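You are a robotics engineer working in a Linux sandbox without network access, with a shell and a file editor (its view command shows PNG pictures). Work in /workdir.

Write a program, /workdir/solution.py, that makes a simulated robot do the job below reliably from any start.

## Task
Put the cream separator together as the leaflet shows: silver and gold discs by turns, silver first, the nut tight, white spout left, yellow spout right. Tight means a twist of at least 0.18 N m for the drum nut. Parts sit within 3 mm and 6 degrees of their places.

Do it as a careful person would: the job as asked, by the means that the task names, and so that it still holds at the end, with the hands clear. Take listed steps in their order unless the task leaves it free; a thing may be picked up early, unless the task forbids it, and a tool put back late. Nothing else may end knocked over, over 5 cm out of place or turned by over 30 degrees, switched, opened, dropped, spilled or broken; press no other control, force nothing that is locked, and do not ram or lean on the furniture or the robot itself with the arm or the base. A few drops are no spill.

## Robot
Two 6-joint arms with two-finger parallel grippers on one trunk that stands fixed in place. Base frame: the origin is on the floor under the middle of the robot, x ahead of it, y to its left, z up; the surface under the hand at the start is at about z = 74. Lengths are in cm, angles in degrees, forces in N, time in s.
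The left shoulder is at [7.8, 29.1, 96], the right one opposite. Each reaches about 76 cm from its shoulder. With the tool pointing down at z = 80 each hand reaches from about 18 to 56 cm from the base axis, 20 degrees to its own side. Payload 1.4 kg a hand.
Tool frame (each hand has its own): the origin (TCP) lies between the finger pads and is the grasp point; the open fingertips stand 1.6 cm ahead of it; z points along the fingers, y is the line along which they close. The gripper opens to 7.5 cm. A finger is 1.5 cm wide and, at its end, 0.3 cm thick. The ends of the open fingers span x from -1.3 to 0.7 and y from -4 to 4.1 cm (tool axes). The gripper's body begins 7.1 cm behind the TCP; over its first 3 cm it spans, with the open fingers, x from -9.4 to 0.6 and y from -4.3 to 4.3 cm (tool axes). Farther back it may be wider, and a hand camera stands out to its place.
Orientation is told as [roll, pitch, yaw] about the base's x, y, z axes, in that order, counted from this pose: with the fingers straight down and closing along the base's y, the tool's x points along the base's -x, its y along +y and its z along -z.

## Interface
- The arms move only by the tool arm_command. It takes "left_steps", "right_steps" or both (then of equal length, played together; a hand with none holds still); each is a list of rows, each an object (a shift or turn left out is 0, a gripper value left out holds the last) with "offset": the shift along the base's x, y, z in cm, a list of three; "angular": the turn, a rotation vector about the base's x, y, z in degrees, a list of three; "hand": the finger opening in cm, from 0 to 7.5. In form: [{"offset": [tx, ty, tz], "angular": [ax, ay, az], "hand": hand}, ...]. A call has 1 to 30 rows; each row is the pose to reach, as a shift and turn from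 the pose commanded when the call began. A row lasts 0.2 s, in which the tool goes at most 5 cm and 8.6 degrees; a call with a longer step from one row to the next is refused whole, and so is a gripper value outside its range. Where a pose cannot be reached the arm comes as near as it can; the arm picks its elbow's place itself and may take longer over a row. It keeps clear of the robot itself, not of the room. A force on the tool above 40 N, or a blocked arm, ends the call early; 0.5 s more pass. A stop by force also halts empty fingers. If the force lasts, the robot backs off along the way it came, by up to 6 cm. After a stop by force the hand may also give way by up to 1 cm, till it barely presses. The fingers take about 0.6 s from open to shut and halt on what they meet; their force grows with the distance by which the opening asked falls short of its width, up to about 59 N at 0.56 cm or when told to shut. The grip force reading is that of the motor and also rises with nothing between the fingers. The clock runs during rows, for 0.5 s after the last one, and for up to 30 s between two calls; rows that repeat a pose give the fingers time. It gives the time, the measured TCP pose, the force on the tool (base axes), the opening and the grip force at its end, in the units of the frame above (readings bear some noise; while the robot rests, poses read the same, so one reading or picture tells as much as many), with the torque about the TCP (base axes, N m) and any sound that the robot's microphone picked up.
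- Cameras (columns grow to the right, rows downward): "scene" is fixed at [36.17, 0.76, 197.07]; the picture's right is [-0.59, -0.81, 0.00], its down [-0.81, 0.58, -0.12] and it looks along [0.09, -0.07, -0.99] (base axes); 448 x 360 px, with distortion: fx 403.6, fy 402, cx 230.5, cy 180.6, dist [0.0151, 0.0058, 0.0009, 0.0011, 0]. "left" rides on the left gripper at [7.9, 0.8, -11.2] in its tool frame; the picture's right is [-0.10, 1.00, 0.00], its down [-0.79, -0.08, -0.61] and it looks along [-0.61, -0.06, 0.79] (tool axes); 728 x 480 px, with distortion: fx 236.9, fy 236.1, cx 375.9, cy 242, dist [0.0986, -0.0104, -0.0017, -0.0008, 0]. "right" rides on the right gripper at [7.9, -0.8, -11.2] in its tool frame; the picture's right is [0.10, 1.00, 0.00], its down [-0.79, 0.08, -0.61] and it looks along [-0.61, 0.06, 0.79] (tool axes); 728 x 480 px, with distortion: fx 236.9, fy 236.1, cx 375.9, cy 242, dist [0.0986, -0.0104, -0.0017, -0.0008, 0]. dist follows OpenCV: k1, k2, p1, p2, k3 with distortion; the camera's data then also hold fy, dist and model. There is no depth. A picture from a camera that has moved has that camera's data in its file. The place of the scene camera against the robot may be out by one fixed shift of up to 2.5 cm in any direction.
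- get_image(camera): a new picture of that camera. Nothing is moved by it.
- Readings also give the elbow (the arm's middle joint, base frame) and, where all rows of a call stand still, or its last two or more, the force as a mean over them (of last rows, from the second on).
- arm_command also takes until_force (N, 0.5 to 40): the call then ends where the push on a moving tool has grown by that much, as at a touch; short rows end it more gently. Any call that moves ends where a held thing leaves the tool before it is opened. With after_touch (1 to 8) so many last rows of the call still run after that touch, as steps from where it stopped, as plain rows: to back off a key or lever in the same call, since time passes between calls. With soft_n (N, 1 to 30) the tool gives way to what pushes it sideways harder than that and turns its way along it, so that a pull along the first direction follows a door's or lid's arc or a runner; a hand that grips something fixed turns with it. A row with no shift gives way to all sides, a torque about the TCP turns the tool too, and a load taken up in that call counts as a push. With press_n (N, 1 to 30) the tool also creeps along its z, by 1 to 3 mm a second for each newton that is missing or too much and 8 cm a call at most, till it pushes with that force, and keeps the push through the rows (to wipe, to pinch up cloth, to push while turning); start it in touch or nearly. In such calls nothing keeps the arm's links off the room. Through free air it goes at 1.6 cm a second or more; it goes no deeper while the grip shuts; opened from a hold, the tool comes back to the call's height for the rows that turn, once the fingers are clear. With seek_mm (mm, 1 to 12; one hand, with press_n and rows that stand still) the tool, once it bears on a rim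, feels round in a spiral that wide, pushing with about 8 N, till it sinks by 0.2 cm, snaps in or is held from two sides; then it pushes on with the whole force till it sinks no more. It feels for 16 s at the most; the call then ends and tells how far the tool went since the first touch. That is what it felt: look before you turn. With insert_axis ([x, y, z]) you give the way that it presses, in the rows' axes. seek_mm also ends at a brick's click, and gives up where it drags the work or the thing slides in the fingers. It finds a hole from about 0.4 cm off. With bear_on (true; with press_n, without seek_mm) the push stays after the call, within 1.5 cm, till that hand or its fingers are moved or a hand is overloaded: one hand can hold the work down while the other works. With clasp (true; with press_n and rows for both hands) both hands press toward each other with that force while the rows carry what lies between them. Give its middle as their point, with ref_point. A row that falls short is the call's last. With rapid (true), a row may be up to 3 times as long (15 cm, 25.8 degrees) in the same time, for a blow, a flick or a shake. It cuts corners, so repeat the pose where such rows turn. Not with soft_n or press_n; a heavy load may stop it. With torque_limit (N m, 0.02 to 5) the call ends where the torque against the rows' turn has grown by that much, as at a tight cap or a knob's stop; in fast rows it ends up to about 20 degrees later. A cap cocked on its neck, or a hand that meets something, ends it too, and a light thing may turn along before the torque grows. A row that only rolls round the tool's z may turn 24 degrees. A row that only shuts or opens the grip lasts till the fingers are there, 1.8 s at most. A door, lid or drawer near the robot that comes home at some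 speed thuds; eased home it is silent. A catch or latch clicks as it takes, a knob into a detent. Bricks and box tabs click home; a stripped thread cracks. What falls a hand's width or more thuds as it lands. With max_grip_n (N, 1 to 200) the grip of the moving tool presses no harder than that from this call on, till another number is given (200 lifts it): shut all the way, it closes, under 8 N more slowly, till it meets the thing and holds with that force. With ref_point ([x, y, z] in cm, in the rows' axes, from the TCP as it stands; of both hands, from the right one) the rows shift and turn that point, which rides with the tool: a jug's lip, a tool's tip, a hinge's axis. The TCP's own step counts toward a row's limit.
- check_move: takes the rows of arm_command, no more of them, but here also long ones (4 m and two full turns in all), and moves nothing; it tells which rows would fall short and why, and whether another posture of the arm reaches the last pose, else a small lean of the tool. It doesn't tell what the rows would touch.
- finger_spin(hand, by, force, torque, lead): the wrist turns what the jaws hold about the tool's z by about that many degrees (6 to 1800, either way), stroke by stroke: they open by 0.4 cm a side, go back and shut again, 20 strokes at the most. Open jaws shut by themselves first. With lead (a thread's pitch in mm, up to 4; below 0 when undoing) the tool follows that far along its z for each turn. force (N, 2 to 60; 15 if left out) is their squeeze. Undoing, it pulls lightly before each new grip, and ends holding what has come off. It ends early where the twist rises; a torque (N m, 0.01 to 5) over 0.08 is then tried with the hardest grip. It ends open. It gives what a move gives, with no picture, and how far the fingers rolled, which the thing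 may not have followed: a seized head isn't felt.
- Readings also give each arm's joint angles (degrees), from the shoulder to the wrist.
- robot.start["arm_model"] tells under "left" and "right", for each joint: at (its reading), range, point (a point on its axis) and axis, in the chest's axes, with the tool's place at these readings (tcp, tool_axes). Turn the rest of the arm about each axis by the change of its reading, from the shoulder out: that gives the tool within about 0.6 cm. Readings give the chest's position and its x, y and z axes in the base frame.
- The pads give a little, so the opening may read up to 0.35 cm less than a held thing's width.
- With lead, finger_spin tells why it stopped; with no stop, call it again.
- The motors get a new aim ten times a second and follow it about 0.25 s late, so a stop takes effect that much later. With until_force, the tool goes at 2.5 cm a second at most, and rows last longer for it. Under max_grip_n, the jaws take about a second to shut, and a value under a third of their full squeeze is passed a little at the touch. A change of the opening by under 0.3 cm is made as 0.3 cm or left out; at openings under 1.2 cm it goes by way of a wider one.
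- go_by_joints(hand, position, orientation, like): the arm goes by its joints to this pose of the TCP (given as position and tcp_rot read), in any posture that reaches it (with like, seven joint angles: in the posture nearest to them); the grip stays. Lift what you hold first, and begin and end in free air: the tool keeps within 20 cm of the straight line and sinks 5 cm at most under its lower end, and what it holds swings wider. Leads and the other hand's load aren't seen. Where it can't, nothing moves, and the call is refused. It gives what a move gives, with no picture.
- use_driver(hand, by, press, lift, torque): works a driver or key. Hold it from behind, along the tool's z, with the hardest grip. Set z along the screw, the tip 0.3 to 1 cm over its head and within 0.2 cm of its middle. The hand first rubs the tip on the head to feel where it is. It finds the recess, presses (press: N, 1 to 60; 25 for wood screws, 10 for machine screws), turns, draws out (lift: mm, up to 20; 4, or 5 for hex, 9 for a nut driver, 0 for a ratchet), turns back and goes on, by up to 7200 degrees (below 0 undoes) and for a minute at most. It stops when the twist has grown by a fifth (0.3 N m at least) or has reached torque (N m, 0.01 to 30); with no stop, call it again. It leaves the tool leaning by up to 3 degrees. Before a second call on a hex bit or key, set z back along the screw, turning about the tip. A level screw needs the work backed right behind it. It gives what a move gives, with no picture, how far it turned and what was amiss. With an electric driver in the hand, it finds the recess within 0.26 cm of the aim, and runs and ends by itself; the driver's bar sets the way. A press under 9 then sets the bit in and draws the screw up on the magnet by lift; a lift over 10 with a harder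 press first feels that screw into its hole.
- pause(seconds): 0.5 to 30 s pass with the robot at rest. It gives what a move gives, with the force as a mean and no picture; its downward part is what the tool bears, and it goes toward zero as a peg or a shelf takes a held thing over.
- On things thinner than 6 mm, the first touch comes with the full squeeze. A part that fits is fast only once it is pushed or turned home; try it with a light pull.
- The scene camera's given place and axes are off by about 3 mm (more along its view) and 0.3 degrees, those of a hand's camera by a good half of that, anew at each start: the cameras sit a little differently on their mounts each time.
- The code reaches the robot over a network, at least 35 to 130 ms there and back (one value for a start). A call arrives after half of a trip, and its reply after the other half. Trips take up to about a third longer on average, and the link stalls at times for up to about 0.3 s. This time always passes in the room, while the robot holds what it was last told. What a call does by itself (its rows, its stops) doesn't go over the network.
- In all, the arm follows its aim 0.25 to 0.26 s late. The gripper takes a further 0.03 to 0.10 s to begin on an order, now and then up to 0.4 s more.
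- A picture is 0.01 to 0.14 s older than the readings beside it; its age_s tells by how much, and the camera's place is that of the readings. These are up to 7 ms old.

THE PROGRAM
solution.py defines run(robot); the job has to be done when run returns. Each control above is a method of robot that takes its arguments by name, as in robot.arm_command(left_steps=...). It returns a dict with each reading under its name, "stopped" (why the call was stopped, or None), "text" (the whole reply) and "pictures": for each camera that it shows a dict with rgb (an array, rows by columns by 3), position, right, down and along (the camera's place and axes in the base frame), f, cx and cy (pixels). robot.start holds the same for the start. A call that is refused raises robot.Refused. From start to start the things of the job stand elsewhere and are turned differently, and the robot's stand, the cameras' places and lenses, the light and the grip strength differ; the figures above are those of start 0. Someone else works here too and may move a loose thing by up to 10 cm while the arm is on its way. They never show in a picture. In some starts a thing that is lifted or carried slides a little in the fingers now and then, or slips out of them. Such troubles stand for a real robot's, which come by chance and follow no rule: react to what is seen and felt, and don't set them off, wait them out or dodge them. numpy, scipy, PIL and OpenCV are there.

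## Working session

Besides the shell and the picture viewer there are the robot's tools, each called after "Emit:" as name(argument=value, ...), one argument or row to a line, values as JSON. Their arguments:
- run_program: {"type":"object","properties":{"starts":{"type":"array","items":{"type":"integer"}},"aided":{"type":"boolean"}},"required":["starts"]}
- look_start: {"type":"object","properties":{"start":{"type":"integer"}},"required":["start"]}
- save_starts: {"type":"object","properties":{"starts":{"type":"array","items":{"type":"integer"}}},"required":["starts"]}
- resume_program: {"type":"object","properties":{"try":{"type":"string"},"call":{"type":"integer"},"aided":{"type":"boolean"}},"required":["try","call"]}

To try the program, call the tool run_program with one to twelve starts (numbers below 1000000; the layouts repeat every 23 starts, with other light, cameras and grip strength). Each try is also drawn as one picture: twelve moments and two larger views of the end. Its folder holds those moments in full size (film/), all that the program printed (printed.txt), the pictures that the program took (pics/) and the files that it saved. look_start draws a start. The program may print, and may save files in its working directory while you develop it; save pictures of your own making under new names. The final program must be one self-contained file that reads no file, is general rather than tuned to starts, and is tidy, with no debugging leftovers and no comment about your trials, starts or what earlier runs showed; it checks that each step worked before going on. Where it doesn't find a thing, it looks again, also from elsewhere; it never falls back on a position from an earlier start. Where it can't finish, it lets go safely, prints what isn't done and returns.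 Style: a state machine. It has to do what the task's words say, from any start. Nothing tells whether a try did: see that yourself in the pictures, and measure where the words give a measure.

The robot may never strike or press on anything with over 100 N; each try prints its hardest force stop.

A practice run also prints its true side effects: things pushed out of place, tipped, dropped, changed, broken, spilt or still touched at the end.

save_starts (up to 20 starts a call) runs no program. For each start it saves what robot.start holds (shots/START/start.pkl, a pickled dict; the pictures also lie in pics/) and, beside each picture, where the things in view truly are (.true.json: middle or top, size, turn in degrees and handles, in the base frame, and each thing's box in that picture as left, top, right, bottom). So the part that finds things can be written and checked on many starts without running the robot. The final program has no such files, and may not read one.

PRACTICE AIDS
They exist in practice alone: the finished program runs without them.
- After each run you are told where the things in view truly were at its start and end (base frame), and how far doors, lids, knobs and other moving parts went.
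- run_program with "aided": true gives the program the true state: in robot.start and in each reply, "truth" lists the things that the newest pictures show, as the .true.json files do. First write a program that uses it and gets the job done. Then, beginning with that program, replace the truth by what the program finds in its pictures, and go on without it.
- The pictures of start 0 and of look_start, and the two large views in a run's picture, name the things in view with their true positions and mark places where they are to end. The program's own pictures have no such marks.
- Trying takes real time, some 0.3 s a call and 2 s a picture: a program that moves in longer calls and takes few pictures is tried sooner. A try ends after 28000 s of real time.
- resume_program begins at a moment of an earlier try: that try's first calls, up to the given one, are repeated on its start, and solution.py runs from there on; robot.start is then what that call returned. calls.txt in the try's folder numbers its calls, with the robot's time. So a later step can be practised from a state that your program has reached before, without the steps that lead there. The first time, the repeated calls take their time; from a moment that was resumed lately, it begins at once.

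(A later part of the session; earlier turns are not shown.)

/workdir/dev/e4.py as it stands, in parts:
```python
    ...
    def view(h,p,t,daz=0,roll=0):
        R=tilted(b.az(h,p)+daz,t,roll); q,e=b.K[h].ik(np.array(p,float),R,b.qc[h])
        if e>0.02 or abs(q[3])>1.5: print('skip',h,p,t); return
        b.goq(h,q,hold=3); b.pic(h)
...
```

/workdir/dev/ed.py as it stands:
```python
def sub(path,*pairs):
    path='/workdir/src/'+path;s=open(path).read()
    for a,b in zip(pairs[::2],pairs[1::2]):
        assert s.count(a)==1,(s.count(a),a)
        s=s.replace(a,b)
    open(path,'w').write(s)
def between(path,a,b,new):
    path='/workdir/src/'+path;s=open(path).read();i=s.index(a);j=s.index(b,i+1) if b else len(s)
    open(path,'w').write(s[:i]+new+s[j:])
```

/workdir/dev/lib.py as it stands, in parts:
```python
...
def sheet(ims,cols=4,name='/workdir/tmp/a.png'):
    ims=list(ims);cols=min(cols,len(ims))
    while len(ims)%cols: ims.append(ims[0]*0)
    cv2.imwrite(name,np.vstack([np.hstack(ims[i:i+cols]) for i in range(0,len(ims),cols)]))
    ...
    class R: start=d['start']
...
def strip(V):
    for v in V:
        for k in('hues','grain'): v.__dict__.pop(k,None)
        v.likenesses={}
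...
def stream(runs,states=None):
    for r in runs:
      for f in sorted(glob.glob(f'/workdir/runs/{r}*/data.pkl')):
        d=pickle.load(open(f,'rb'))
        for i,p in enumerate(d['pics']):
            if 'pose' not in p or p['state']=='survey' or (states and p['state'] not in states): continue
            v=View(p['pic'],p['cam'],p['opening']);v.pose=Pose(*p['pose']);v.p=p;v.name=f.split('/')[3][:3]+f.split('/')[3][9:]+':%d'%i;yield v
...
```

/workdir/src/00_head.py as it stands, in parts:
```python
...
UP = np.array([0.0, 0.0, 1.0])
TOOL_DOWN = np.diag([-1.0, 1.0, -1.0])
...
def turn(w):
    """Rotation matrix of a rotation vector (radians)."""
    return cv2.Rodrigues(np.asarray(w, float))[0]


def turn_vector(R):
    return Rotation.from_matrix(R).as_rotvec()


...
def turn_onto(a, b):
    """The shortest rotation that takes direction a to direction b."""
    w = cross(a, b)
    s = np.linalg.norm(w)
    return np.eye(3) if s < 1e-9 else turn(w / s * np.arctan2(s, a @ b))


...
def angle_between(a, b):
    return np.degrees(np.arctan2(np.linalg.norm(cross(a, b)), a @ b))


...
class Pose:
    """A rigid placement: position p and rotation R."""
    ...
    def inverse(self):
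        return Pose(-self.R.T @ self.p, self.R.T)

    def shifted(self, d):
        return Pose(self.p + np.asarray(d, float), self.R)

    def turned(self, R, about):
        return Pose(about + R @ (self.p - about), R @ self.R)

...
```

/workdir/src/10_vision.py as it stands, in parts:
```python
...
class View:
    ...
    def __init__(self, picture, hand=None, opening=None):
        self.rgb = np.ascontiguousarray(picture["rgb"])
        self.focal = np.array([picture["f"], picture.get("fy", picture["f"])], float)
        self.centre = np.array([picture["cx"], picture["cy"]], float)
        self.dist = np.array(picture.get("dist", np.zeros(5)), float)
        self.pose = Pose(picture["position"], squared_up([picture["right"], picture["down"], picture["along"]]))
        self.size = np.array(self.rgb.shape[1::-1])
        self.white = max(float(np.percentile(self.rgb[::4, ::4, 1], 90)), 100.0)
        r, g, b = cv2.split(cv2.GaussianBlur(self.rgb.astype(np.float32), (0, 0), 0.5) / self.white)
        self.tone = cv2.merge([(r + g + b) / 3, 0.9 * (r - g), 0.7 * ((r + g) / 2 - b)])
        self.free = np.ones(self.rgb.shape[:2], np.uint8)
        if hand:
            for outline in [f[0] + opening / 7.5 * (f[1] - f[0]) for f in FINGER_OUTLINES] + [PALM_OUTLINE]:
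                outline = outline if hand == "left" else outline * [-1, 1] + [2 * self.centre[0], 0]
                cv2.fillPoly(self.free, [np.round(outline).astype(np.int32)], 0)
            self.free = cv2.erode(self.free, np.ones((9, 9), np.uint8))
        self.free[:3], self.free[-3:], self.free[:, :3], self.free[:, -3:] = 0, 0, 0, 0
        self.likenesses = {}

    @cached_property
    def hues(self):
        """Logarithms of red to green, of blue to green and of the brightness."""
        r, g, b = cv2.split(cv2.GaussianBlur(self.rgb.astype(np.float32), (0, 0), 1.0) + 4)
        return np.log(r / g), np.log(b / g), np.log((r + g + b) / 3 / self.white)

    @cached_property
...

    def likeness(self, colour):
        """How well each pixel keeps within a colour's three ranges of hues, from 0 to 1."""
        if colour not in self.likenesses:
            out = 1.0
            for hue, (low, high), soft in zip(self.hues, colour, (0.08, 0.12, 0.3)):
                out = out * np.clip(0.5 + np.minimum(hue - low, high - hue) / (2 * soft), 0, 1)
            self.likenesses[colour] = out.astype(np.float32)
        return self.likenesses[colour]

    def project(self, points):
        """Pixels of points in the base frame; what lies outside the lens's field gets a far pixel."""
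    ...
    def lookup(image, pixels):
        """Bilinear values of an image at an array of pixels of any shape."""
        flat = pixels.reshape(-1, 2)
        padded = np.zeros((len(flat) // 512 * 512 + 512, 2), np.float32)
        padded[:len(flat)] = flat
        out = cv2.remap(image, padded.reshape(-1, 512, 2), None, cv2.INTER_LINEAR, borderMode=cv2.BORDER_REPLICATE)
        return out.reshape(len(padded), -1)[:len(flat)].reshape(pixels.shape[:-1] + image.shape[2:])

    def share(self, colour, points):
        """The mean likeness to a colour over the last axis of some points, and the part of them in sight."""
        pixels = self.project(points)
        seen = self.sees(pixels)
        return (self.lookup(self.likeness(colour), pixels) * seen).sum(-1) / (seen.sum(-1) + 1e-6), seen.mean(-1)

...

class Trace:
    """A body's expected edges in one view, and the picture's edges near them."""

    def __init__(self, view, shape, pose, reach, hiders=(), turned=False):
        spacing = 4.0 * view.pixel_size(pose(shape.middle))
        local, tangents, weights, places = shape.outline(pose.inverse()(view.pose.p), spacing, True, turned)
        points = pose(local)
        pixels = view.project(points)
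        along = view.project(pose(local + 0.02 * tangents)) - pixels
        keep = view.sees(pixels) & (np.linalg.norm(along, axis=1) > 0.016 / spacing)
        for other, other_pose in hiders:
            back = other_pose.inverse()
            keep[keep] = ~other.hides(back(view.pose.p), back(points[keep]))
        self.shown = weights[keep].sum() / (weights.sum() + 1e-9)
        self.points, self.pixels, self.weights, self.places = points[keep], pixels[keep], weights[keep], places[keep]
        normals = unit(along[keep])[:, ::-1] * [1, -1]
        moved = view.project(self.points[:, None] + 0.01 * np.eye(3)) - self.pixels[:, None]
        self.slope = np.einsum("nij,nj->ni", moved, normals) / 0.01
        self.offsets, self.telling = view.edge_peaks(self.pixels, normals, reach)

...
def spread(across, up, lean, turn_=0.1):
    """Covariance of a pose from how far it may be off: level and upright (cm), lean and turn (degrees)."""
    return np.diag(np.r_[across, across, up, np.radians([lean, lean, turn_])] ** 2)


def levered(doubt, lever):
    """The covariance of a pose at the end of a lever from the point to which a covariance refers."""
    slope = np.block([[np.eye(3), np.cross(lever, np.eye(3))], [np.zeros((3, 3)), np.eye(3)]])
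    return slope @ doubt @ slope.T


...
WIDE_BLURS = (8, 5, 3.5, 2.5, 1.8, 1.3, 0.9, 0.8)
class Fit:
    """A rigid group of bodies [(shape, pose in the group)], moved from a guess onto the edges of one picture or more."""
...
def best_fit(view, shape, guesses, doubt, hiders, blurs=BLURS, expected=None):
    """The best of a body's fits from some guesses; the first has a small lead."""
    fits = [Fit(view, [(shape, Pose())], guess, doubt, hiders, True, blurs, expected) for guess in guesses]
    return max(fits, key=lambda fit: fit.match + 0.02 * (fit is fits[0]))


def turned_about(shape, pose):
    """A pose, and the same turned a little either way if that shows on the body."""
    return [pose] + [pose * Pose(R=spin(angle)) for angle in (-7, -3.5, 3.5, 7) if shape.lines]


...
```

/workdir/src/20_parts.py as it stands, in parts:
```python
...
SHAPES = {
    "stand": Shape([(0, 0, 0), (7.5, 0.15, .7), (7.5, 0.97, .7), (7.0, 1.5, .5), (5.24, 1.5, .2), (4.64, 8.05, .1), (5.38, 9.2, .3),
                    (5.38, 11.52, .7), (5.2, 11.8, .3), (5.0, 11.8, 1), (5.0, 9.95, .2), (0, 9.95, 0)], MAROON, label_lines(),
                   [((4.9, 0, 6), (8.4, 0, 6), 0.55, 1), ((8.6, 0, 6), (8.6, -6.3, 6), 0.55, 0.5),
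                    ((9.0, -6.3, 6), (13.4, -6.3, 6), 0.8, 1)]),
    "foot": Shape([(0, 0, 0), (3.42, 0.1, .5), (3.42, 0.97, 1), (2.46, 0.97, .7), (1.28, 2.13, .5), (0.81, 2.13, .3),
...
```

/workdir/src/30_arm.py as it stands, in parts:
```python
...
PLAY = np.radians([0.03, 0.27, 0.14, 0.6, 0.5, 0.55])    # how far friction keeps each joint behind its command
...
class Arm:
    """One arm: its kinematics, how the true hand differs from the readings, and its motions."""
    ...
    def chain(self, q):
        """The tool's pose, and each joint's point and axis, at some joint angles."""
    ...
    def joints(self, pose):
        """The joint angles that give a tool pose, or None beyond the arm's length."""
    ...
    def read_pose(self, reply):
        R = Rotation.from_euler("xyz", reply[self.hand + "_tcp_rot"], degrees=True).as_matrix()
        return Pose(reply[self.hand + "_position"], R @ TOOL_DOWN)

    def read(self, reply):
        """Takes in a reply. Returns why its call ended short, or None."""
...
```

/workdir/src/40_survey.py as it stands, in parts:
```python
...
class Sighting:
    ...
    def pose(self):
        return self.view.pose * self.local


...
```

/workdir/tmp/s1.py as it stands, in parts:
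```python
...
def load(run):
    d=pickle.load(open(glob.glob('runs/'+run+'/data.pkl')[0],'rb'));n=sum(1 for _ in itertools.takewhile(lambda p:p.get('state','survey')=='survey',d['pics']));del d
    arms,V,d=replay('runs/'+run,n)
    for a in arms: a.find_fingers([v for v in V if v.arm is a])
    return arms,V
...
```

View /workdir/tmp/a.png

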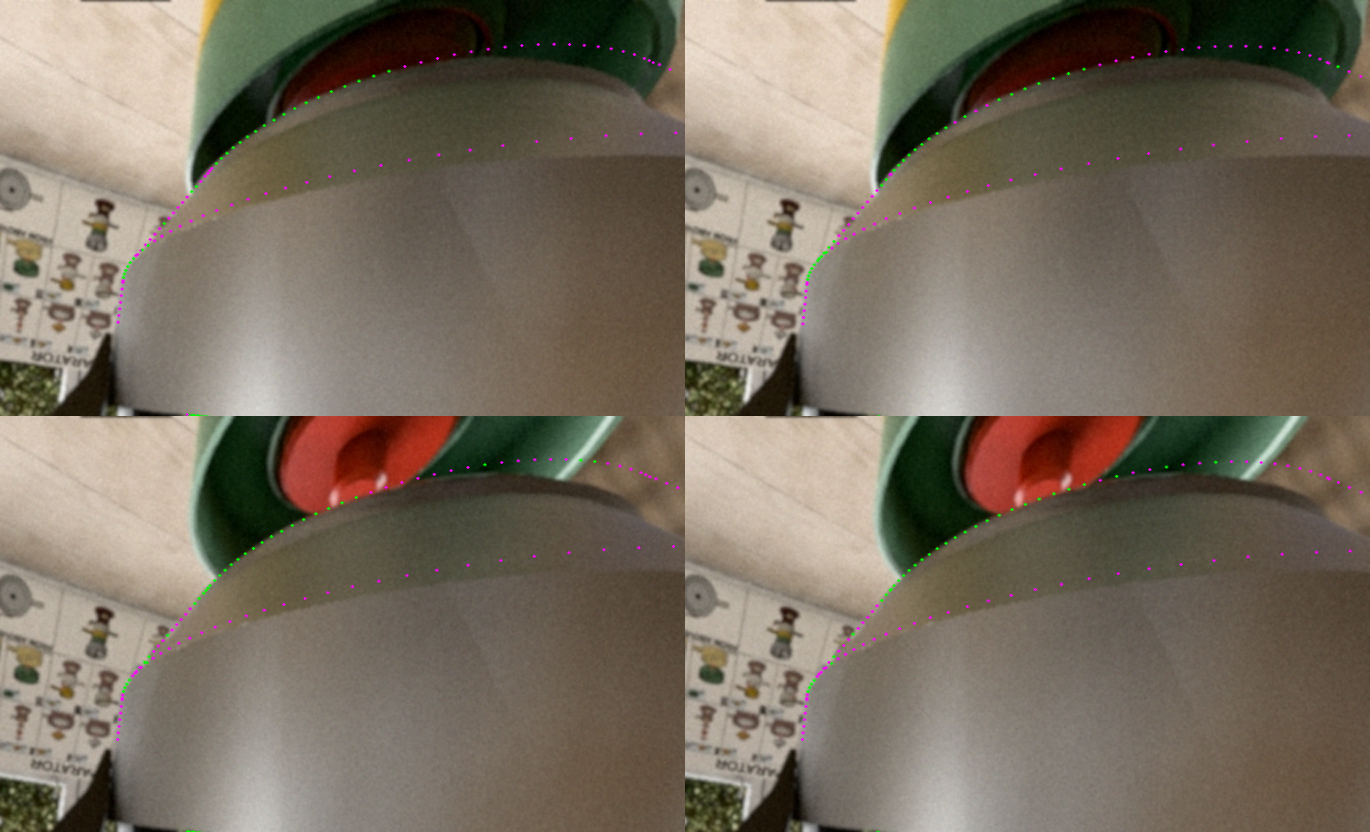

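```bash
cd /workdir; export OMP_NUM_THREADS=1 OPENBLAS_NUM_THREADS=1; cat > tmp/h3.py <<'E'
exec(open('/workdir/dev/lib.py').read())
ims=[];rng=np.random.default_rng(0)
for v in stream(['042_start36','042_start38']):
    p=v.p
    if v.name in('04236:180','04236:181','04236:187','04238:212','04238:213'):
        tool=Pose(*p['tool']);P=tool*Pose(*p['held'][1:]);sh=SHAPES['bowl'];pinch=tool(0.7*UP)
        if v.name.endswith(('180','187','212')): P0=P;H0=Pose(*p['held'][1:])
        else: P0=tool*H0
        hd=[(SHAPES[k],Pose(a,b)) for k,a,b in p['things']]
        out=[]
        for i in range(40):
            G=P0.turned(turn(np.radians(rng.normal(0,3,3))),pinch).shifted(rng.normal(0,.2,3))
            d=levered(spread(0.4,0.4,5,5),P.p-pinch)
            f=Fit(v,[(sh,Pose())],G,d,hd,True,WIDE_BLURS[2:],P0);out.append(f)
        out.sort(key=lambda f:-f.match)
        for f in out[:4]+out[8:30:7]:
            Q=f.pose;b=Q.inverse()(pinch);b0=P0.inverse()(pinch)
            print(v.name,'m %.2f w %.0f'%(f.match,f.weight),'dp',Q.p-P0.p,'axis',np.degrees(Q.axis-P0.axis),'pinch r,z %.2f %.2f (%.2f %.2f)'%(np.hypot(*b[:2]),b[2],np.hypot(*b0[:2]),b0[2]),'y',tool.R[:,1])
        t=out[0].traces[0];hit=(t.telling*np.exp(-0.5*(t.offsets/0.8)**2)).max(1)
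        im=cv2.resize(v.rgb[:330,:,::-1],None,fx=1,fy=1,interpolation=cv2.INTER_CUBIC)
        for u,h in zip((t.pixels+.5)*1-.5,hit): cv2.circle(im,(int(u[0]*8),int(u[1]*8)),7,(0,255,0) if h>.4 else (255,0,255),-1,cv2.LINE_AA,3)
        ims.append(im)
sheet(ims,2)
E
python3 tmp/h3.py
```

```text
04236:180 m 0.53 w 85 dp [ 0.45 -0.03  0.2 ] axis [-1.3  -1.81 -0.02] pinch r,z 7.86 6.75 (7.92 6.65) y [ 0.57  0.82 -0.01]
04236:180 m 0.51 w 85 dp [0.43 0.   0.16] axis [-1.   -1.95 -0.02] pinch r,z 7.88 6.79 (7.92 6.65) y [ 0.57  0.82 -0.01]
04236:180 m 0.42 w 78 dp [-0.05  0.43  0.62] axis [-1.9  -3.23 -0.09] pinch r,z 7.87 6.55 (7.92 6.65) y [ 0.57  0.82 -0.01]
04236:180 m 0.42 w 76 dp [-0.14  0.43  0.5 ] axis [-0.89 -3.04 -0.07] pinch r,z 7.89 6.59 (7.92 6.65) y [ 0.57  0.82 -0.01]
04236:180 m 0.39 w 81 dp [0.22 0.18 0.26] axis [-1.71 -1.77 -0.02] pinch r,z 7.91 6.71 (7.92 6.65) y [ 0.57  0.82 -0.01]
04236:180 m 0.36 w 72 dp [-0.72  0.91  0.6 ] axis [ 3.48 -7.13 -0.6 ] pinch r,z 7.87 6.81 (7.92 6.65) y [ 0.57  0.82 -0.01]
04236:180 m 0.33 w 198 dp [-0.03  0.38  0.45] axis [-3.09 -1.4  -0.05] pinch r,z 7.96 6.56 (7.92 6.65) y [ 0.57  0.82 -0.01]
04236:180 m 0.27 w 75 dp [-0.5   0.48  0.12] axis [ 2.34 -2.58 -0.14] pinch r,z 7.98 6.73 (7.92 6.65) y [ 0.57  0.82 -0.01]
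04236:181 m 0.48 w 176 dp [-0.13  0.21  0.27] axis [-0.   -2.07  0.03] pinch r,z 7.96 6.63 (7.92 6.65) y [-0.38  0.93 -0.03]
04236:181 m 0.45 w 202 dp [0.7  0.47 0.25] axis [ 0.26 -2.21  0.03] pinch r,z 7.78 6.67 (7.92 6.65) y [-0.38  0.93 -0.03]
04236:181 m 0.38 w 84 dp [ 0.17  0.28 -0.01] axis [ 1.53 -0.69 -0.  ] pinch r,z 7.93 6.83 (7.92 6.65) y [-0.38  0.93 -0.03]
04236:181 m 0.37 w 84 dp [ 0.1   0.25 -0.05] axis [ 1.68 -0.36 -0.01] pinch r,z 7.97 6.84 (7.92 6.65) y [-0.38  0.93 -0.03]
04236:181 m 0.34 w 81 dp [0.04 0.24 0.08] axis [ 0.92 -1.    0.02] pinch r,z 7.96 6.75 (7.92 6.65) y [-0.38  0.93 -0.03]
04236:181 m 0.28 w 84 dp [-0.25 -0.33 -0.26] axis [ 2.91  0.73 -0.1 ] pinch r,z 7.67 7.04 (7.92 6.65) y [-0.38  0.93 -0.03]
04236:181 m 0.24 w 79 dp [-0.36  0.1   0.26] axis [ 3.24 -1.   -0.07] pinch r,z 7.90 6.73 (7.92 6.65) y [-0.38  0.93 -0.03]
04236:181 m 0.22 w 215 dp [0.52 0.21 0.14] axis [-1.85 -0.66 -0.01] pinch r,z 7.89 6.47 (7.92 6.65) y [-0.38  0.93 -0.03]
04236:187 m 0.54 w 204 dp [ 0.58  0.13 -0.06] axis [-0.99 -0.05 -0.  ] pinch r,z 7.77 6.68 (7.90 6.63) y [-0.08  1.   -0.  ]
04236:187 m 0.54 w 204 dp [ 0.58  0.12 -0.06] axis [-0.99 -0.04 -0.  ] pinch r,z 7.78 6.68 (7.90 6.63) y [-0.08  1.   -0.  ]
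04236:187 m 0.54 w 204 dp [ 0.58  0.13 -0.06] axis [-0.99 -0.05 -0.  ] pinch r,z 7.78 6.68 (7.90 6.63) y [-0.08  1.   -0.  ]
04236:187 m 0.54 w 204 dp [ 0.58  0.12 -0.06] axis [-0.99 -0.04 -0.  ] pinch r,z 7.77 6.68 (7.90 6.63) y [-0.08  1.   -0.  ]
04236:187 m 0.50 w 198 dp [ 0.34  0.1  -0.04] axis [-0.92 -0.19 -0.  ] pinch r,z 7.81 6.64 (7.90 6.63) y [-0.08  1.   -0.  ]
04236:187 m 0.43 w 192 dp [-0.5  -0.37 -0.02] axis [-0.98 -0.51 -0.  ] pinch r,z 8.37 6.56 (7.90 6.63) y [-0.08  1.   -0.  ]
04236:187 m 0.40 w 165 dp [-1.05  0.03  0.39] axis [ 2.17 -1.04 -0.06] pinch r,z 8.05 6.14 (7.90 6.63) y [-0.08  1.   -0.  ]
04236:187 m 0.26 w 74 dp [ 0.17  0.43 -0.2 ] axis [ 5.74 -3.2  -0.39] pinch r,z 7.86 6.38 (7.90 6.63) y [-0.08  1.   -0.  ]
04238:212 m 0.68 w 199 dp [ 0.4  -0.06  0.28] axis [-1.39 -1.17  0.  ] pinch r,z 7.79 6.59 (7.89 6.65) y [ 0.44  0.9  -0.02]
04238:212 m 0.62 w 199 dp [ 0.41 -0.03  0.29] axis [-1.43 -1.39 -0.  ] pinch r,z 7.79 6.61 (7.89 6.65) y [ 0.44  0.9  -0.02]
04238:212 m 0.59 w 86 dp [ 0.25 -0.    0.19] axis [-0.61 -1.03  0.  ] pinch r,z 7.84 6.63 (7.89 6.65) y [ 0.44  0.9  -0.02]
04238:212 m 0.59 w 86 dp [0.25 0.   0.19] axis [-0.62 -1.03  0.  ] pinch r,z 7.84 6.63 (7.89 6.65) y [ 0.44  0.9  -0.02]
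04238:212 m 0.54 w 86 dp [0.25 0.04 0.24] axis [-0.94 -1.28  0.  ] pinch r,z 7.84 6.62 (7.89 6.65) y [ 0.44  0.9  -0.02]
04238:212 m 0.51 w 184 dp [-0.16  0.44  0.34] axis [-1.56 -1.85 -0.01] pinch r,z 8.00 6.63 (7.89 6.65) y [ 0.44  0.9  -0.02]
04238:212 m 0.41 w 214 dp [0.21 0.52 0.13] axis [-3.17 -1.7  -0.05] pinch r,z 8.14 6.89 (7.89 6.65) y [ 0.44  0.9  -0.02]
04238:212 m 0.37 w 222 dp [0.6  0.46 0.08] axis [-4.46 -2.04 -0.12] pinch r,z 8.11 7.07 (7.89 6.65) y [ 0.44  0.9  -0.02]
04238:213 m 0.69 w 198 dp [0.29 0.26 0.27] axis [-0.07 -1.67  0.06] pinch r,z 7.78 6.57 (7.89 6.65) y [-0.45  0.89 -0.06]
04238:213 m 0.69 w 198 dp [0.29 0.26 0.27] axis [-0.07 -1.67  0.06] pinch r,z 7.78 6.57 (7.89 6.65) y [-0.45  0.89 -0.06]
04238:213 m 0.65 w 186 dp [-0.39  0.03  0.26] axis [-0.06 -1.64  0.06] pinch r,z 7.98 6.56 (7.89 6.65) y [-0.45  0.89 -0.06]
04238:213 m 0.64 w 184 dp [-0.58 -0.06  0.26] axis [-0.08 -1.63  0.05] pinch r,z 8.01 6.56 (7.89 6.65) y [-0.45  0.89 -0.06]
04238:213 m 0.60 w 86 dp [0.16 0.22 0.16] axis [ 0.47 -0.97  0.05] pinch r,z 7.85 6.64 (7.89 6.65) y [-0.45  0.89 -0.06]
04238:213 m 0.42 w 202 dp [-0.78 -0.2   0.04] axis [-0.87 -3.5   0.04] pinch r,z 7.93 6.91 (7.89 6.65) y [-0.45  0.89 -0.06]
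04238:213 m 0.36 w 73 dp [-1.34 -0.2   1.  ] axis [ 4.42 -4.09  0.  ] pinch r,z 7.85 6.49 (7.89 6.65) y [-0.45  0.89 -0.06]
04238:213 m 0.31 w 82 dp [-0.55  0.12  0.6 ] axis [ 6.81 -1.69 -0.17] pinch r,z 7.68 6.77 (7.89 6.65) y [-0.45  0.89 -0.06]
```

View /workdir/tmp/a.png

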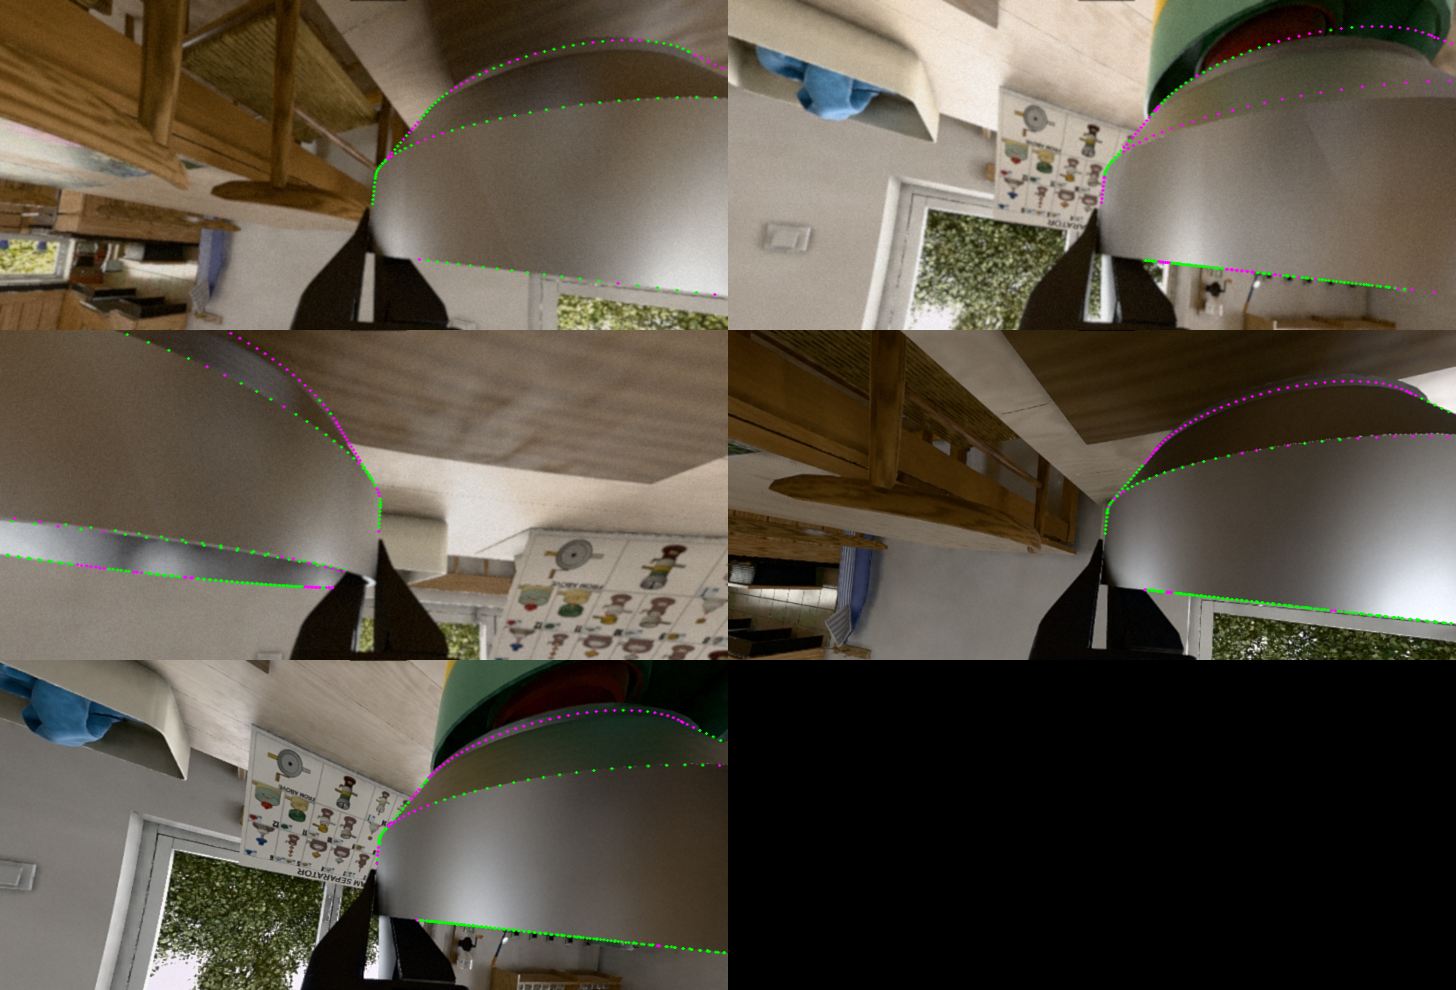

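```bash
cd /workdir; export OMP_NUM_THREADS=1 OPENBLAS_NUM_THREADS=1; cp -r src old/src8; cat > tmp/e1.py <<'E'
exec(open('/workdir/dev/ed.py').read())
sub('10_vision.py',
'''        self.likenesses = {}

    @cached_property
    def hues(self):
        """Logarithms of red to green, of blue to green and of the brightness."""
        r, g, b = cv2.split(cv2.GaussianBlur(self.rgb.astype(np.float32), (0, 0), 1.0) + 4)
        return np.log(r / g), np.log(b / g), np.log((r + g + b) / 3 / self.white)
''','''        self.smooth = cv2.GaussianBlur(self.rgb, (0, 0), 1.0)
''',
'''    def likeness(self, colour):
        """How well each pixel keeps within a colour's three ranges of hues, from 0 to 1."""
        if colour not in self.likenesses:
            out = 1.0
            for hue, (low, high), soft in zip(self.hues, colour, (0.08, 0.12, 0.3)):
                out = out * np.clip(0.5 + np.minimum(hue - low, high - hue) / (2 * soft), 0, 1)
            self.likenesses[colour] = out.astype(np.float32)
        return self.likenesses[colour]
''','''    def likeness(self, colour, pixels):
        """How well some pixels keep within a colour's three ranges, from 0 to 1."""
        r, g, b = np.moveaxis(self.lookup(self.smooth, pixels).astype(np.float32) + 4, -1, 0)
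        out = 1.0
        for hue, (low, high), soft in zip(np.log([r / g, b / g, (r + g + b) / 3 / self.white]), colour, (0.08, 0.12, 0.3)):
            out = out * np.clip(0.5 + np.minimum(hue - low, high - hue) / (2 * soft), 0, 1)
        return out
''',
'(self.lookup(self.likeness(colour), pixels) * seen)','(self.likeness(colour, pixels) * seen)',
'''        points = pose(local)
        pixels = view.project(points)
        along''','''        points = pose(local)
        weights = weights * np.clip(np.linalg.norm(pose(shape.middle) - view.pose.p) / np.linalg.norm(points - view.pose.p, axis=1), 0.5, 3) ** POW
        pixels = view.project(points)
        along''',
'class Trace:','POW=0\nclass Trace:')
E
python3 tmp/e1.py; sed -i "s/        for k in('hues','grain'): v.__dict__.pop(k,None)/        v.__dict__.pop('grain',None)/; /v.likenesses={}/d" dev/lib.py
cat > tmp/h4.py <<'E'
exec(open('/workdir/dev/lib.py').read())
kind=sys.argv[1]
V=[v for v in stream(['042_start36','042_start38','042_start27','042_start29']) if v.p['held'] and v.p['held'][0]==kind]
base=SHAPES[kind].profile.copy()
for POW,bw,tw in((0,0,0),(0,0,1),(1,0,1),(1,1,1),(1.5,1,1)):
    print('POW',POW,'base',bw,'twists',tw)
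    sh=SHAPES[kind];sh.profile=base.copy();sh.profile[(base[:,0]==5.45)&(base[:,1]==0),2]=bw
    for v in V:
        p=v.p;tool=Pose(*p['tool'])
        if p['state']=='pick': H=H0=Pose(*p['held'][1:]);print();print(v.name,'tilt %.0f'%angle_between(-UP,tool.axis),end=' ');n=0
        n+=1
        if n>4: continue
        P=tool*H;pinch=tool(.7*UP);hd=[(SHAPES[k],Pose(a,b)) for k,a,b in p['things']]
        sw=lambda ax,a:P.turned(turn(ax*np.radians(a)),pinch)
        G=turned_about(sh,P)+[sw(tool.R[:,1],a) for a in(-8,-4,4,8)]+[sw(P.axis,a) for a in(-6,-3,3,6) if tw]
        f=best_fit(v,sh,G,levered(spread(.12,.3,4,4),P.p-pinch),hd,WIDE_BLURS[3:],P)
        H=tool.inverse()*f.pose
        r=turn_onto(tool.R.T@UP*0+H0.axis,UP)
        print('| %.2f'%f.match,r@(H.p-H0.p),end=' ')
    print()
E
python3 tmp/h4.py bowl
```

```text
POW 0 base 0 twists 0

04236:180 tilt 49 | 0.55 [-0.04  0.3   0.27] | 0.34 [0.05 0.23 0.2 ] | 0.33 [ 0.16  0.22 -0.01] | 0.40 [ 0.26  0.2  -0.02] 
04236:187 tilt 45 | 0.53 [ 0.58  0.07 -0.06] 
04238:212 tilt 49 | 0.57 [-0.67  0.23  0.81] | 0.42 [-0.63  0.21  0.7 ] | 0.45 [-0.6   0.24  0.74] | 0.41 [-0.64  0.23  0.78] 
04227:168 tilt 39 | 0.77 [ 0.03  0.05 -0.02] | 0.67 [-0.01  0.02  0.01] | 0.65 [0.01 0.02 0.  ] | 0.73 [ 0.04  0.06 -0.03] 
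04229:214 tilt 51 | 0.56 [-0.44  0.26  0.71] | 0.38 [-0.37  0.2   0.3 ] | 0.36 [-0.16  0.17  0.16] | 0.46 [0.19 0.13 0.03] 
POW 0 base 0 twists 1

04236:180 tilt 49 | 0.57 [0.53 0.22 0.26] | 0.49 [0.53 0.19 0.27] | 0.46 [0.52 0.15 0.26] | 0.48 [0.5  0.14 0.26] 
04236:187 tilt 45 | 0.53 [ 0.58  0.07 -0.06] 
04238:212 tilt 49 | 0.59 [0.23 0.11 0.19] | 0.68 [0.39 0.09 0.28] | 0.64 [0.39 0.05 0.27] | 0.66 [0.39 0.1  0.26] 
04227:168 tilt 39 | 0.77 [ 0.03  0.05 -0.02] | 0.67 [-0.01  0.02  0.01] | 0.65 [0.01 0.02 0.  ] | 0.73 [ 0.04  0.06 -0.03] 
04229:214 tilt 51 | 0.64 [0.57 0.15 0.15] | 0.61 [0.52 0.11 0.13] | 0.62 [0.53 0.01 0.12] | 0.62 [0.54 0.03 0.11] 
POW 1 base 0 twists 1

04236:180 tilt 49 | 0.56 [0.38 0.24 0.21] | 0.46 [0.38 0.19 0.13] | 0.42 [0.38 0.18 0.17] | 0.44 [0.38 0.16 0.11] 
04236:187 tilt 45 | 0.54 [ 0.58  0.08 -0.05] 
04238:212 tilt 49 | 0.64 [0.22 0.12 0.19] | 0.66 [0.37 0.08 0.28] | 0.62 [0.38 0.01 0.27] | 0.63 [0.37 0.1  0.27] 
04227:168 tilt 39 | 0.76 [ 0.03  0.05 -0.02] | 0.71 [0.01 0.02 0.01] | 0.70 [ 0.06  0.06 -0.02] | 0.75 [ 0.05  0.06 -0.04] 
04229:214 tilt 51 | 0.66 [0.41 0.16 0.11] | 0.59 [0.48 0.12 0.13] | 0.60 [0.4  0.11 0.02] | 0.66 [0.41 0.11 0.01] 
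POW 1 base 1 twists 1

04236:180 tilt 49 | 0.43 [-0.14  0.31  0.27] | 0.47 [0.62 0.21 0.27] | 0.45 [0.64 0.23 0.27] | 0.42 [0.92 0.07 0.27] 
04236:187 tilt 45 | 0.50 [ 0.58  0.08 -0.05] 
04238:212 tilt 49 | 0.52 [0.44 0.19 0.35] | 0.51 [-0.32  0.19  0.27] | 0.50 [0.51 0.16 0.28] | 0.54 [0.79 0.08 0.27] 
04227:168 tilt 39 | 0.72 [ 0.04  0.05 -0.02] | 0.69 [0.   0.02 0.01] | 0.68 [0.01 0.02 0.01] | 0.75 [ 0.05  0.06 -0.04] 
04229:214 tilt 51 | 0.52 [0.5  0.22 0.59] | 0.50 [0.56 0.18 0.38] | 0.54 [0.68 0.19 0.13] | 0.66 [0.41 0.11 0.02] 
POW 1.5 base 1 twists 1

04236:180 tilt 49 | 0.47 [0.55 0.24 0.49] | 0.46 [0.62 0.21 0.27] | 0.44 [0.64 0.23 0.27] | 0.45 [0.61 0.21 0.27] 
04236:187 tilt 45 | 0.51 [ 0.59  0.08 -0.05] 
04238:212 tilt 49 | 0.58 [0.43 0.16 0.39] | 0.57 [0.51 0.15 0.28] | 0.50 [0.51 0.15 0.28] | 0.54 [0.42 0.15 0.46] 
04227:168 tilt 39 | 0.72 [ 0.04  0.05 -0.02] | 0.71 [0.01 0.02 0.01] | 0.72 [0.06 0.06 0.01] | 0.75 [ 0.05  0.06 -0.03] 
04229:214 tilt 51 | 0.52 [0.41 0.17 0.11] | 0.53 [0.57 0.18 0.37] | 0.50 [0.53 0.03 0.13] | 0.60 [0.45 0.07 0.05] 
```

```bash
cd /workdir; cat tmp/r2.py; echo ------; cat tmp/r3.py; head -30 runs/042_start29/calls.txt | cut -c1-200
```

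```text
exec(open('/workdir/dev/lib.py').read())
run,h,ck,a,b=sys.argv[1],sys.argv[2],int(sys.argv[3]),int(sys.argv[4]),int(sys.argv[5])
d=pickle.load(open(glob.glob('runs/'+run+'/data.pkl')[0],'rb'));j=load_ck(run,ck);arm=getattr(j,h);cmd=arm.chain(arm.sent)[0]
for i in range(ck+1,b+1):
    n,k,r=d['log'][i-1]
    if n=='get_image':
        if i>=a: print(i,'pic')
        continue
    row=k[h+'_steps'][-1];cmd=Pose(cmd.p+row['offset'],turn(np.radians(row['angular']))@cmd.R);qs=arm.joints(cmd);q=arm.joints(arm.read_pose(r))
    if i>=a: print(i,len(k[h+'_steps']),'cmd',np.degrees(qs),'read-cmd',np.degrees(q-qs),'tip',(arm.pose_at(q)*arm.hold).p-j.stand.pose.p)
------
exec(open('/workdir/dev/lib.py').read())
OUT={}
for run in sys.argv[1:]:
    d=pickle.load(open(glob.glob('runs/'+run+'/data.pkl')[0],'rb'))
    class R: start=d['start']
    for h in('left','right'):
        arm=Arm(R,h);cmd=arm.chain(arm.sent)[0];q0=arm.q;L=[];ok=True
        for i,(n,k,r) in enumerate(d['log']):
            if n=='get_image': continue
            q=arm.joints(arm.read_pose(r))
            if n=='go_by_joints' and k['hand']==h: cmd=Pose(k['position'],Rotation.from_euler('xyz',k['orientation'],degrees=True).as_matrix()@TOOL_DOWN);ok=True
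            if 'seek_mm' in k: ok=ok and h+'_steps' not in k
            elif h+'_steps' in k:
                Q=[arm.joints(cmd)]+[arm.joints(Pose(cmd.p+row['offset'],turn(np.radians(row['angular']))@cmd.R)) for row in k[h+'_steps']]
                row=k[h+'_steps'][-1];cmd=Pose(cmd.p+row['offset'],turn(np.radians(row['angular']))@cmd.R)
                if r.get('stopped') or 'seek_mm' in k: cmd=arm.read_pose(r);ok=False
                if ok and all(x is not None for x in Q): L.append(dict(i=i+1,Q=np.degrees(Q),q0=np.degrees(q0),q=np.degrees(q),F=r[h+'_ft_force'],w=r[h+'_grip_width'],gf=r[h+'_gripper_force'],hand='hand' in row))
            q0=q
        OUT[run,h]=L
        res=[]
        for j in range(6):
            X=[];
            for l in L:
                Q=l['Q'][:,j];dq=np.diff(Q);nz=dq[abs(dq)>1e-3]
                if len(nz) and l['gf']<3 and (np.sign(nz[-3:])==np.sign(nz[-1])).all() and abs(nz[-3:].sum())>1.5 and abs(l['q'][j]-l['q0'][j])>.5: X.append((np.sign(nz[-1]),Q[-1]-l['q'][j]))
            X=np.array(X);p,m=np.median(X[X[:,0]>0,1]),np.median(X[X[:,0]<0,1])
            res.append('%.2f%+.2f~%.2f'%((p-m)/2,(p+m)/2,1.48*np.median(abs(X[:,1]-np.where(X[:,0]>0,p,m)))))
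        print(run[9:],h[0],' '.join(res))
pickle.dump(OUT,open('tmp/lag.pkl','wb'))
1 2.8 s arm_command
2 5.8 s arm_command
3 5.9 s get_image
4 8.7 s arm_command
5 8.8 s get_image
6 11.0 s arm_command
7 11.1 s get_image
8 13.7 s arm_command
9 13.8 s get_image
10 16.4 s arm_command
11 16.5 s get_image
12 19.3 s arm_command
13 19.4 s get_image
14 21.4 s arm_command
15 21.5 s get_image
16 23.7 s arm_command
17 23.8 s get_image
18 29.6 s arm_command
19 29.7 s get_image
20 32.1 s arm_command
21 32.2 s get_image
22 35.6 s arm_command
23 35.7 s get_image
24 37.7 s arm_command
25 37.8 s get_image
26 43.3 s arm_command
27 45.5 s arm_command
28 45.5 s get_image
29 47.4 s arm_command
30 47.4 s get_image
```

```bash
cd /workdir; export OMP_NUM_THREADS=1 OPENBLAS_NUM_THREADS=1; cat > tmp/e1.py <<'E'
exec(open('/workdir/dev/ed.py').read())
sub('10_vision.py','''        weights = weights * np.clip(np.linalg.norm(pose(shape.middle) - view.pose.p) / np.linalg.norm(points - view.pose.p, axis=1), 0.5, 3) ** POW
''','','POW=0\n','')
E
python3 tmp/e1.py; cat > tmp/r4.py <<'E'
exec(open('/workdir/dev/lib.py').read())
for run in sys.argv[1:]:
    d=pickle.load(open(glob.glob('runs/'+run+'/data.pkl')[0],'rb'))
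    class R: start=d['start']
    for h in('left','right'):
      arm=Arm(R,h);print(run,h)
      for do,da in((9,9),(2,9),(2,2),(2,1),(3,2),(1,1)):
        cmd=arm.chain(arm.sent)[0];E=[];ok=True
        for i,(n,k,r) in enumerate(d['log']):
            if n=='get_image': continue
            if n=='go_by_joints' and k['hand']==h: cmd=Pose(k['position'],Rotation.from_euler('xyz',k['orientation'],degrees=True).as_matrix()@TOOL_DOWN);ok=True
            if 'seek_mm' in k: ok=ok and h+'_steps' not in k
            elif h+'_steps' in k:
                row=k[h+'_steps'][-1];cmd=Pose(cmd.p+np.round(row['offset'],do),turn(np.radians(np.round(row['angular'],da)))@cmd.R)
                if r.get('stopped'): ok=False
                if ok and r[h+'_gripper_force']<3:
                    p=arm.read_pose(r);E.append(np.r_[cmd.p-p.p,np.degrees(turn_vector(cmd.R@p.R.T))])
        E=np.array(E);print(' ',do,da,len(E),*[np.median(x,0) for x in np.array_split(E,3)])
E
python3 tmp/r4.py 042_start29 042_start38
```

```text
042_start29 left
  9 9 138 [ 0.15  0.02  0.05 -0.01 -0.28  0.02] [ 0.17 -0.05  0.01 -0.14 -0.18 -0.06] [ 0.04 -0.05  0.02 -0.02  0.    0.06]
  2 9 138 [ 0.14  0.03  0.03 -0.01 -0.28  0.02] [ 0.17 -0.02 -0.04 -0.14 -0.18 -0.06] [ 0.05 -0.06  0.01 -0.02  0.    0.06]
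  2 2 138 [ 0.14  0.03  0.03  0.03 -0.27  0.02] [ 0.17 -0.02 -0.04 -0.11 -0.22 -0.06] [ 0.05 -0.06  0.01 -0.02 -0.    0.06]
  2 1 138 [ 0.14  0.03  0.03 -0.26 -0.01  0.25] [ 0.17 -0.02 -0.04 -0.37  0.17  0.05] [ 0.05 -0.06  0.01  0.01 -0.17  0.13]
  3 2 138 [ 0.15  0.02  0.05  0.03 -0.27  0.02] [ 0.17 -0.05  0.01 -0.11 -0.22 -0.06] [ 0.04 -0.05  0.02 -0.02 -0.    0.06]
  1 1 138 [ 0.23 -0.1   0.31 -0.26 -0.01  0.25] [ 0.1  -0.65  0.12 -0.37  0.17  0.05] [ 0.06 -0.16  0.08  0.01 -0.17  0.13]
042_start29 right
  9 9 202 [-0.01  0.02  0.01  0.06 -0.05 -0.15] [-0.13  0.11  0.03  0.02 -0.19 -0.48] [-0.11  0.13 -0.02  0.08 -0.14 -0.35]
  2 9 202 [ 0.01  0.02  0.    0.06 -0.05 -0.15] [-0.07  0.11  0.02  0.02 -0.19 -0.48] [-0.06  0.11  0.01  0.08 -0.14 -0.35]
  2 2 202 [ 0.01  0.02  0.    0.04 -0.03 -0.12] [-0.07  0.11  0.02  0.04 -0.16 -0.41] [-0.06  0.11  0.01  0.09 -0.08 -0.21]
  2 1 202 [ 0.01  0.02  0.    0.09 -0.06 -0.5 ] [-0.07  0.11  0.02  0.2   0.12 -1.11] [-0.06  0.11  0.01  0.63 -0.04 -1.32]
  3 2 202 [-0.01  0.02  0.01  0.04 -0.03 -0.12] [-0.12  0.11  0.03  0.04 -0.16 -0.41] [-0.1   0.13 -0.01  0.09 -0.08 -0.21]
  1 1 202 [-0.15  0.04  0.28  0.09 -0.06 -0.5 ] [-0.3   0.35  0.49  0.2   0.12 -1.11] [-0.22  0.31  0.53  0.63 -0.04 -1.32]
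042_start38 left
  9 9 107 [ 0.12 -0.03  0.03  0.09 -0.27  0.  ] [ 0.11 -0.04  0.04  0.18 -0.17 -0.05] [ 0.1  -0.12  0.03  0.06 -0.27 -0.01]
  2 9 107 [ 0.12 -0.02  0.03  0.09 -0.27  0.  ] [ 0.16  0.04  0.02  0.18 -0.17 -0.05] [ 0.13 -0.04  0.03  0.06 -0.27 -0.01]
  2 2 107 [ 0.12 -0.02  0.03  0.07 -0.24  0.06] [ 0.16  0.04  0.02  0.18 -0.17  0.04] [ 0.13 -0.04  0.03  0.   -0.26  0.08]
  2 1 107 [ 0.12 -0.02  0.03 -0.25 -0.11 -0.08] [0.16 0.04 0.02 0.03 0.01 0.01] [ 0.13 -0.04  0.03 -0.06 -0.02 -0.06]
  3 2 107 [ 0.12 -0.03  0.03  0.07 -0.24  0.06] [ 0.11 -0.04  0.04  0.18 -0.17  0.04] [ 0.1  -0.12  0.03  0.   -0.26  0.08]
  1 1 107 [ 0.17 -0.18  0.22 -0.25 -0.11 -0.08] [ 0.39 -0.13  0.08  0.03  0.01  0.01] [ 0.24 -0.27 -0.07 -0.06 -0.02 -0.06]
042_start38 right
  9 9 188 [ 0.02 -0.05  0.    0.09 -0.04  0.17] [ 0.02 -0.02  0.03  0.14 -0.    0.21] [ 0.09 -0.13 -0.06 -0.    0.07 -0.03]
  2 9 188 [ 0.01 -0.01 -0.    0.09 -0.04  0.17] [-0.02  0.03  0.03  0.14 -0.    0.21] [-0.01 -0.06 -0.01 -0.    0.07 -0.03]
  2 2 188 [ 0.01 -0.01 -0.    0.11 -0.02  0.19] [-0.02  0.03  0.03  0.15 -0.    0.25] [-0.01 -0.06 -0.01 -0.05  0.04  0.03]
  2 1 188 [ 0.01 -0.01 -0.    0.22 -0.15  0.02] [-0.02  0.03  0.03  0.54 -0.09 -0.18] [-0.01 -0.06 -0.01  0.94 -0.22 -0.07]
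  3 2 188 [ 0.02 -0.05  0.    0.11 -0.02  0.19] [ 0.02 -0.02  0.02  0.15 -0.    0.25] [ 0.09 -0.13 -0.07 -0.05  0.04  0.03]
  1 1 188 [-0.06 -0.04  0.15  0.22 -0.15  0.02] [ 0.11  0.44  0.21  0.54 -0.09 -0.18] [ 0.21  0.39  0.55  0.94 -0.22 -0.07]
```

```bash
cd /workdir; export OMP_NUM_THREADS=1 OPENBLAS_NUM_THREADS=1; cat > tmp/r5.py <<'E'
exec(open('/workdir/dev/lib.py').read())
for run in sys.argv[1:]:
    d=pickle.load(open(glob.glob('runs/'+run+'/data.pkl')[0],'rb'))
    class R: start=d['start']
    for h in('left','right'):
        arm=Arm(R,h);print(run,h)
        cmd=arm.chain(arm.sent)[0];E=[];ok=True;q0=arm.q
        def flush(tag):
            global E
            if E:
                E=np.array(E);print('   ',tag,len(E),'bias',np.nanmedian(E,0),'sd',1.48*np.nanmedian(abs(E-np.nanmedian(E,0)),0))
            E=[]
        for i,(n,k,r) in enumerate(d['log']):
            if n=='get_image': continue
            q=arm.joints(arm.read_pose(r))
            if n=='go_by_joints' and k['hand']==h:
                flush(i+1);cmd=Pose(k['position'],Rotation.from_euler('xyz',k['orientation'],degrees=True).as_matrix()@TOOL_DOWN);ok=True
                print('  resync',i+1,'read-asked',np.degrees(q-arm.joints(cmd)))
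            if 'seek_mm' in k: ok=ok and h+'_steps' not in k
            elif h+'_steps' in k:
                Q=np.array([arm.joints(cmd)]+[arm.joints(Pose(cmd.p+row['offset'],turn(np.radians(row['angular']))@cmd.R)) for row in k[h+'_steps']])
                row=k[h+'_steps'][-1];cmd=Pose(cmd.p+np.round(row['offset'],2),turn(np.radians(np.round(row['angular'],2)))@cmd.R)
                if r.get('stopped'): ok=False
                if ok and r[h+'_gripper_force']<3:
                    dq=np.degrees(np.diff(Q,axis=0));dq=dq[abs(dq).max(1)>1e-3][-3:]
                    if len(dq):
                        good=(abs(dq.sum(0))>1.2)&(abs(np.sign(dq).sum(0))==len(dq))
                        E.append(np.where(good,np.degrees(Q[-1]-q-PLAY*np.sign(dq.sum(0))),np.nan))
                if len(E)>=45: flush(i+1)
        flush('end')
E
python3 tmp/r5.py 042_start29 042_start38 042_start36 2>&1 | grep -v Warn
```

```text
  E=np.array(E);print('   ',tag,len(E),'bias',np.nanmedian(E,0),'sd',1.48*np.nanmedian(abs(E-np.nanmedian(E,0)),0))
042_start29 left
    346 45 bias [-0.07  0.08 -0.34  0.15  0.01 -0.06] sd [0.1  0.2  0.16 0.25 0.08 0.15]
    432 17 bias [-0.1   0.15  0.02 -0.13 -0.35 -0.05] sd [0.15 0.4  0.47 0.45 0.   0.  ]
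  resync 432 read-asked [-0.   -0.   -0.    0.01 -0.   -0.  ]
    579 45 bias [ 0.03 -0.02 -0.09 -0.11 -0.01  0.08] sd [0.1  0.17 0.3  0.39 0.16 0.19]
    598 1 bias [ 0.24 -0.07   nan -0.4    nan  0.3 ] sd [ 0.  0. nan  0. nan  0.]
  resync 598 read-asked [ 0.    0.09 -0.15  0.1  -0.08 -0.  ]
    end 1 bias [-0.31  0.28 -0.29  0.12   nan -0.01] sd [ 0.  0.  0.  0. nan  0.]
042_start29 right
    496 45 bias [0.05 0.06 0.   0.07 0.01 0.08] sd [0.11 0.21 0.32 0.17 0.21 0.16]
    691 45 bias [ 0.05  0.07 -0.13  0.02  0.12  0.26] sd [0.06 0.2  0.3  0.15 0.07 0.1 ]
    879 45 bias [ 0.55  0.1  -0.22  0.03  0.09  0.34] sd [0.15 0.12 0.17 0.17 0.27 0.2 ]
    end 26 bias [ 0.07 -0.15  0.09  0.06  0.15  0.22] sd [0.19 0.21 0.25 0.33 0.07 0.06]
042_start38 left
    342 45 bias [ 0.08  0.05 -0.16 -0.05  0.05  0.16] sd [0.12 0.13 0.2  0.25 0.13 0.2 ]
    502 29 bias [ 0.12  0.07 -0.05 -0.09  0.36  0.03] sd [0.14 0.09 0.31 0.41 0.   0.17]
  resync 502 read-asked [ 0.02 -0.01 -0.02  0.09  0.09  0.09]
    end 6 bias [-0.02 -0.06  0.04 -0.04 -0.09  0.08] sd [0.1  0.12 0.26 0.2  0.   0.04]
042_start38 right
    516 45 bias [-0.1  -0.01  0.02 -0.01 -0.03 -0.13] sd [0.09 0.15 0.25 0.33 0.23 0.23]
    684 45 bias [-0.1  -0.05  0.03 -0.04  0.01 -0.15] sd [0.04 0.11 0.2  0.1  0.02 0.12]
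    1085 45 bias [-0.08 -0.04  0.01  0.1  -0.1  -0.09] sd [0.14 0.16 0.2  0.42 0.23 0.23]
    end 3 bias [-0.04 -0.22 -0.02 -0.04 -0.17 -0.08] sd [0.09 0.   0.3  0.17 0.38 0.41]
042_start36 left
    377 45 bias [ 0.04 -0.03  0.04 -0.1  -0.02  0.01] sd [0.12 0.11 0.25 0.28 0.08 0.08]
    542 23 bias [-0.06  0.01 -0.07 -0.14   nan -0.05] sd [0.04 0.1  0.09 0.11  nan 0.04]
  resync 542 read-asked [ 0.02  0.    0.07 -0.1   0.05  0.12]
    end 1 bias [ 0.15 -0.36  0.68 -0.52  0.09  0.54] sd [0. 0. 0. 0. 0. 0.]
042_start36 right
    174 45 bias [ 0.01  0.16 -0.12  0.03  0.02  0.06] sd [0.12 0.15 0.16 0.23 0.14 0.19]
    641 45 bias [-0.18 -0.08  0.41 -0.18  0.25  0.22] sd [0.09 0.45 0.27 0.34 0.2  0.1 ]
    816 45 bias [ 0.18 -0.37  0.46 -0.2   0.59  0.23] sd [0.31 0.12 0.38 0.47 0.19 0.18]
    926 18 bias [-0.12 -0.47  0.91 -0.39   nan  0.31] sd [0.03 0.15 0.28 0.23  nan 0.13]
  resync 926 read-asked [ 0.    0.01 -0.01  0.02 -0.07 -0.07]
    end 29 bias [ 0.    0.11  0.06 -0.05  0.03  0.02] sd [0.07 0.28 0.42 0.32 0.14 0.13]
```

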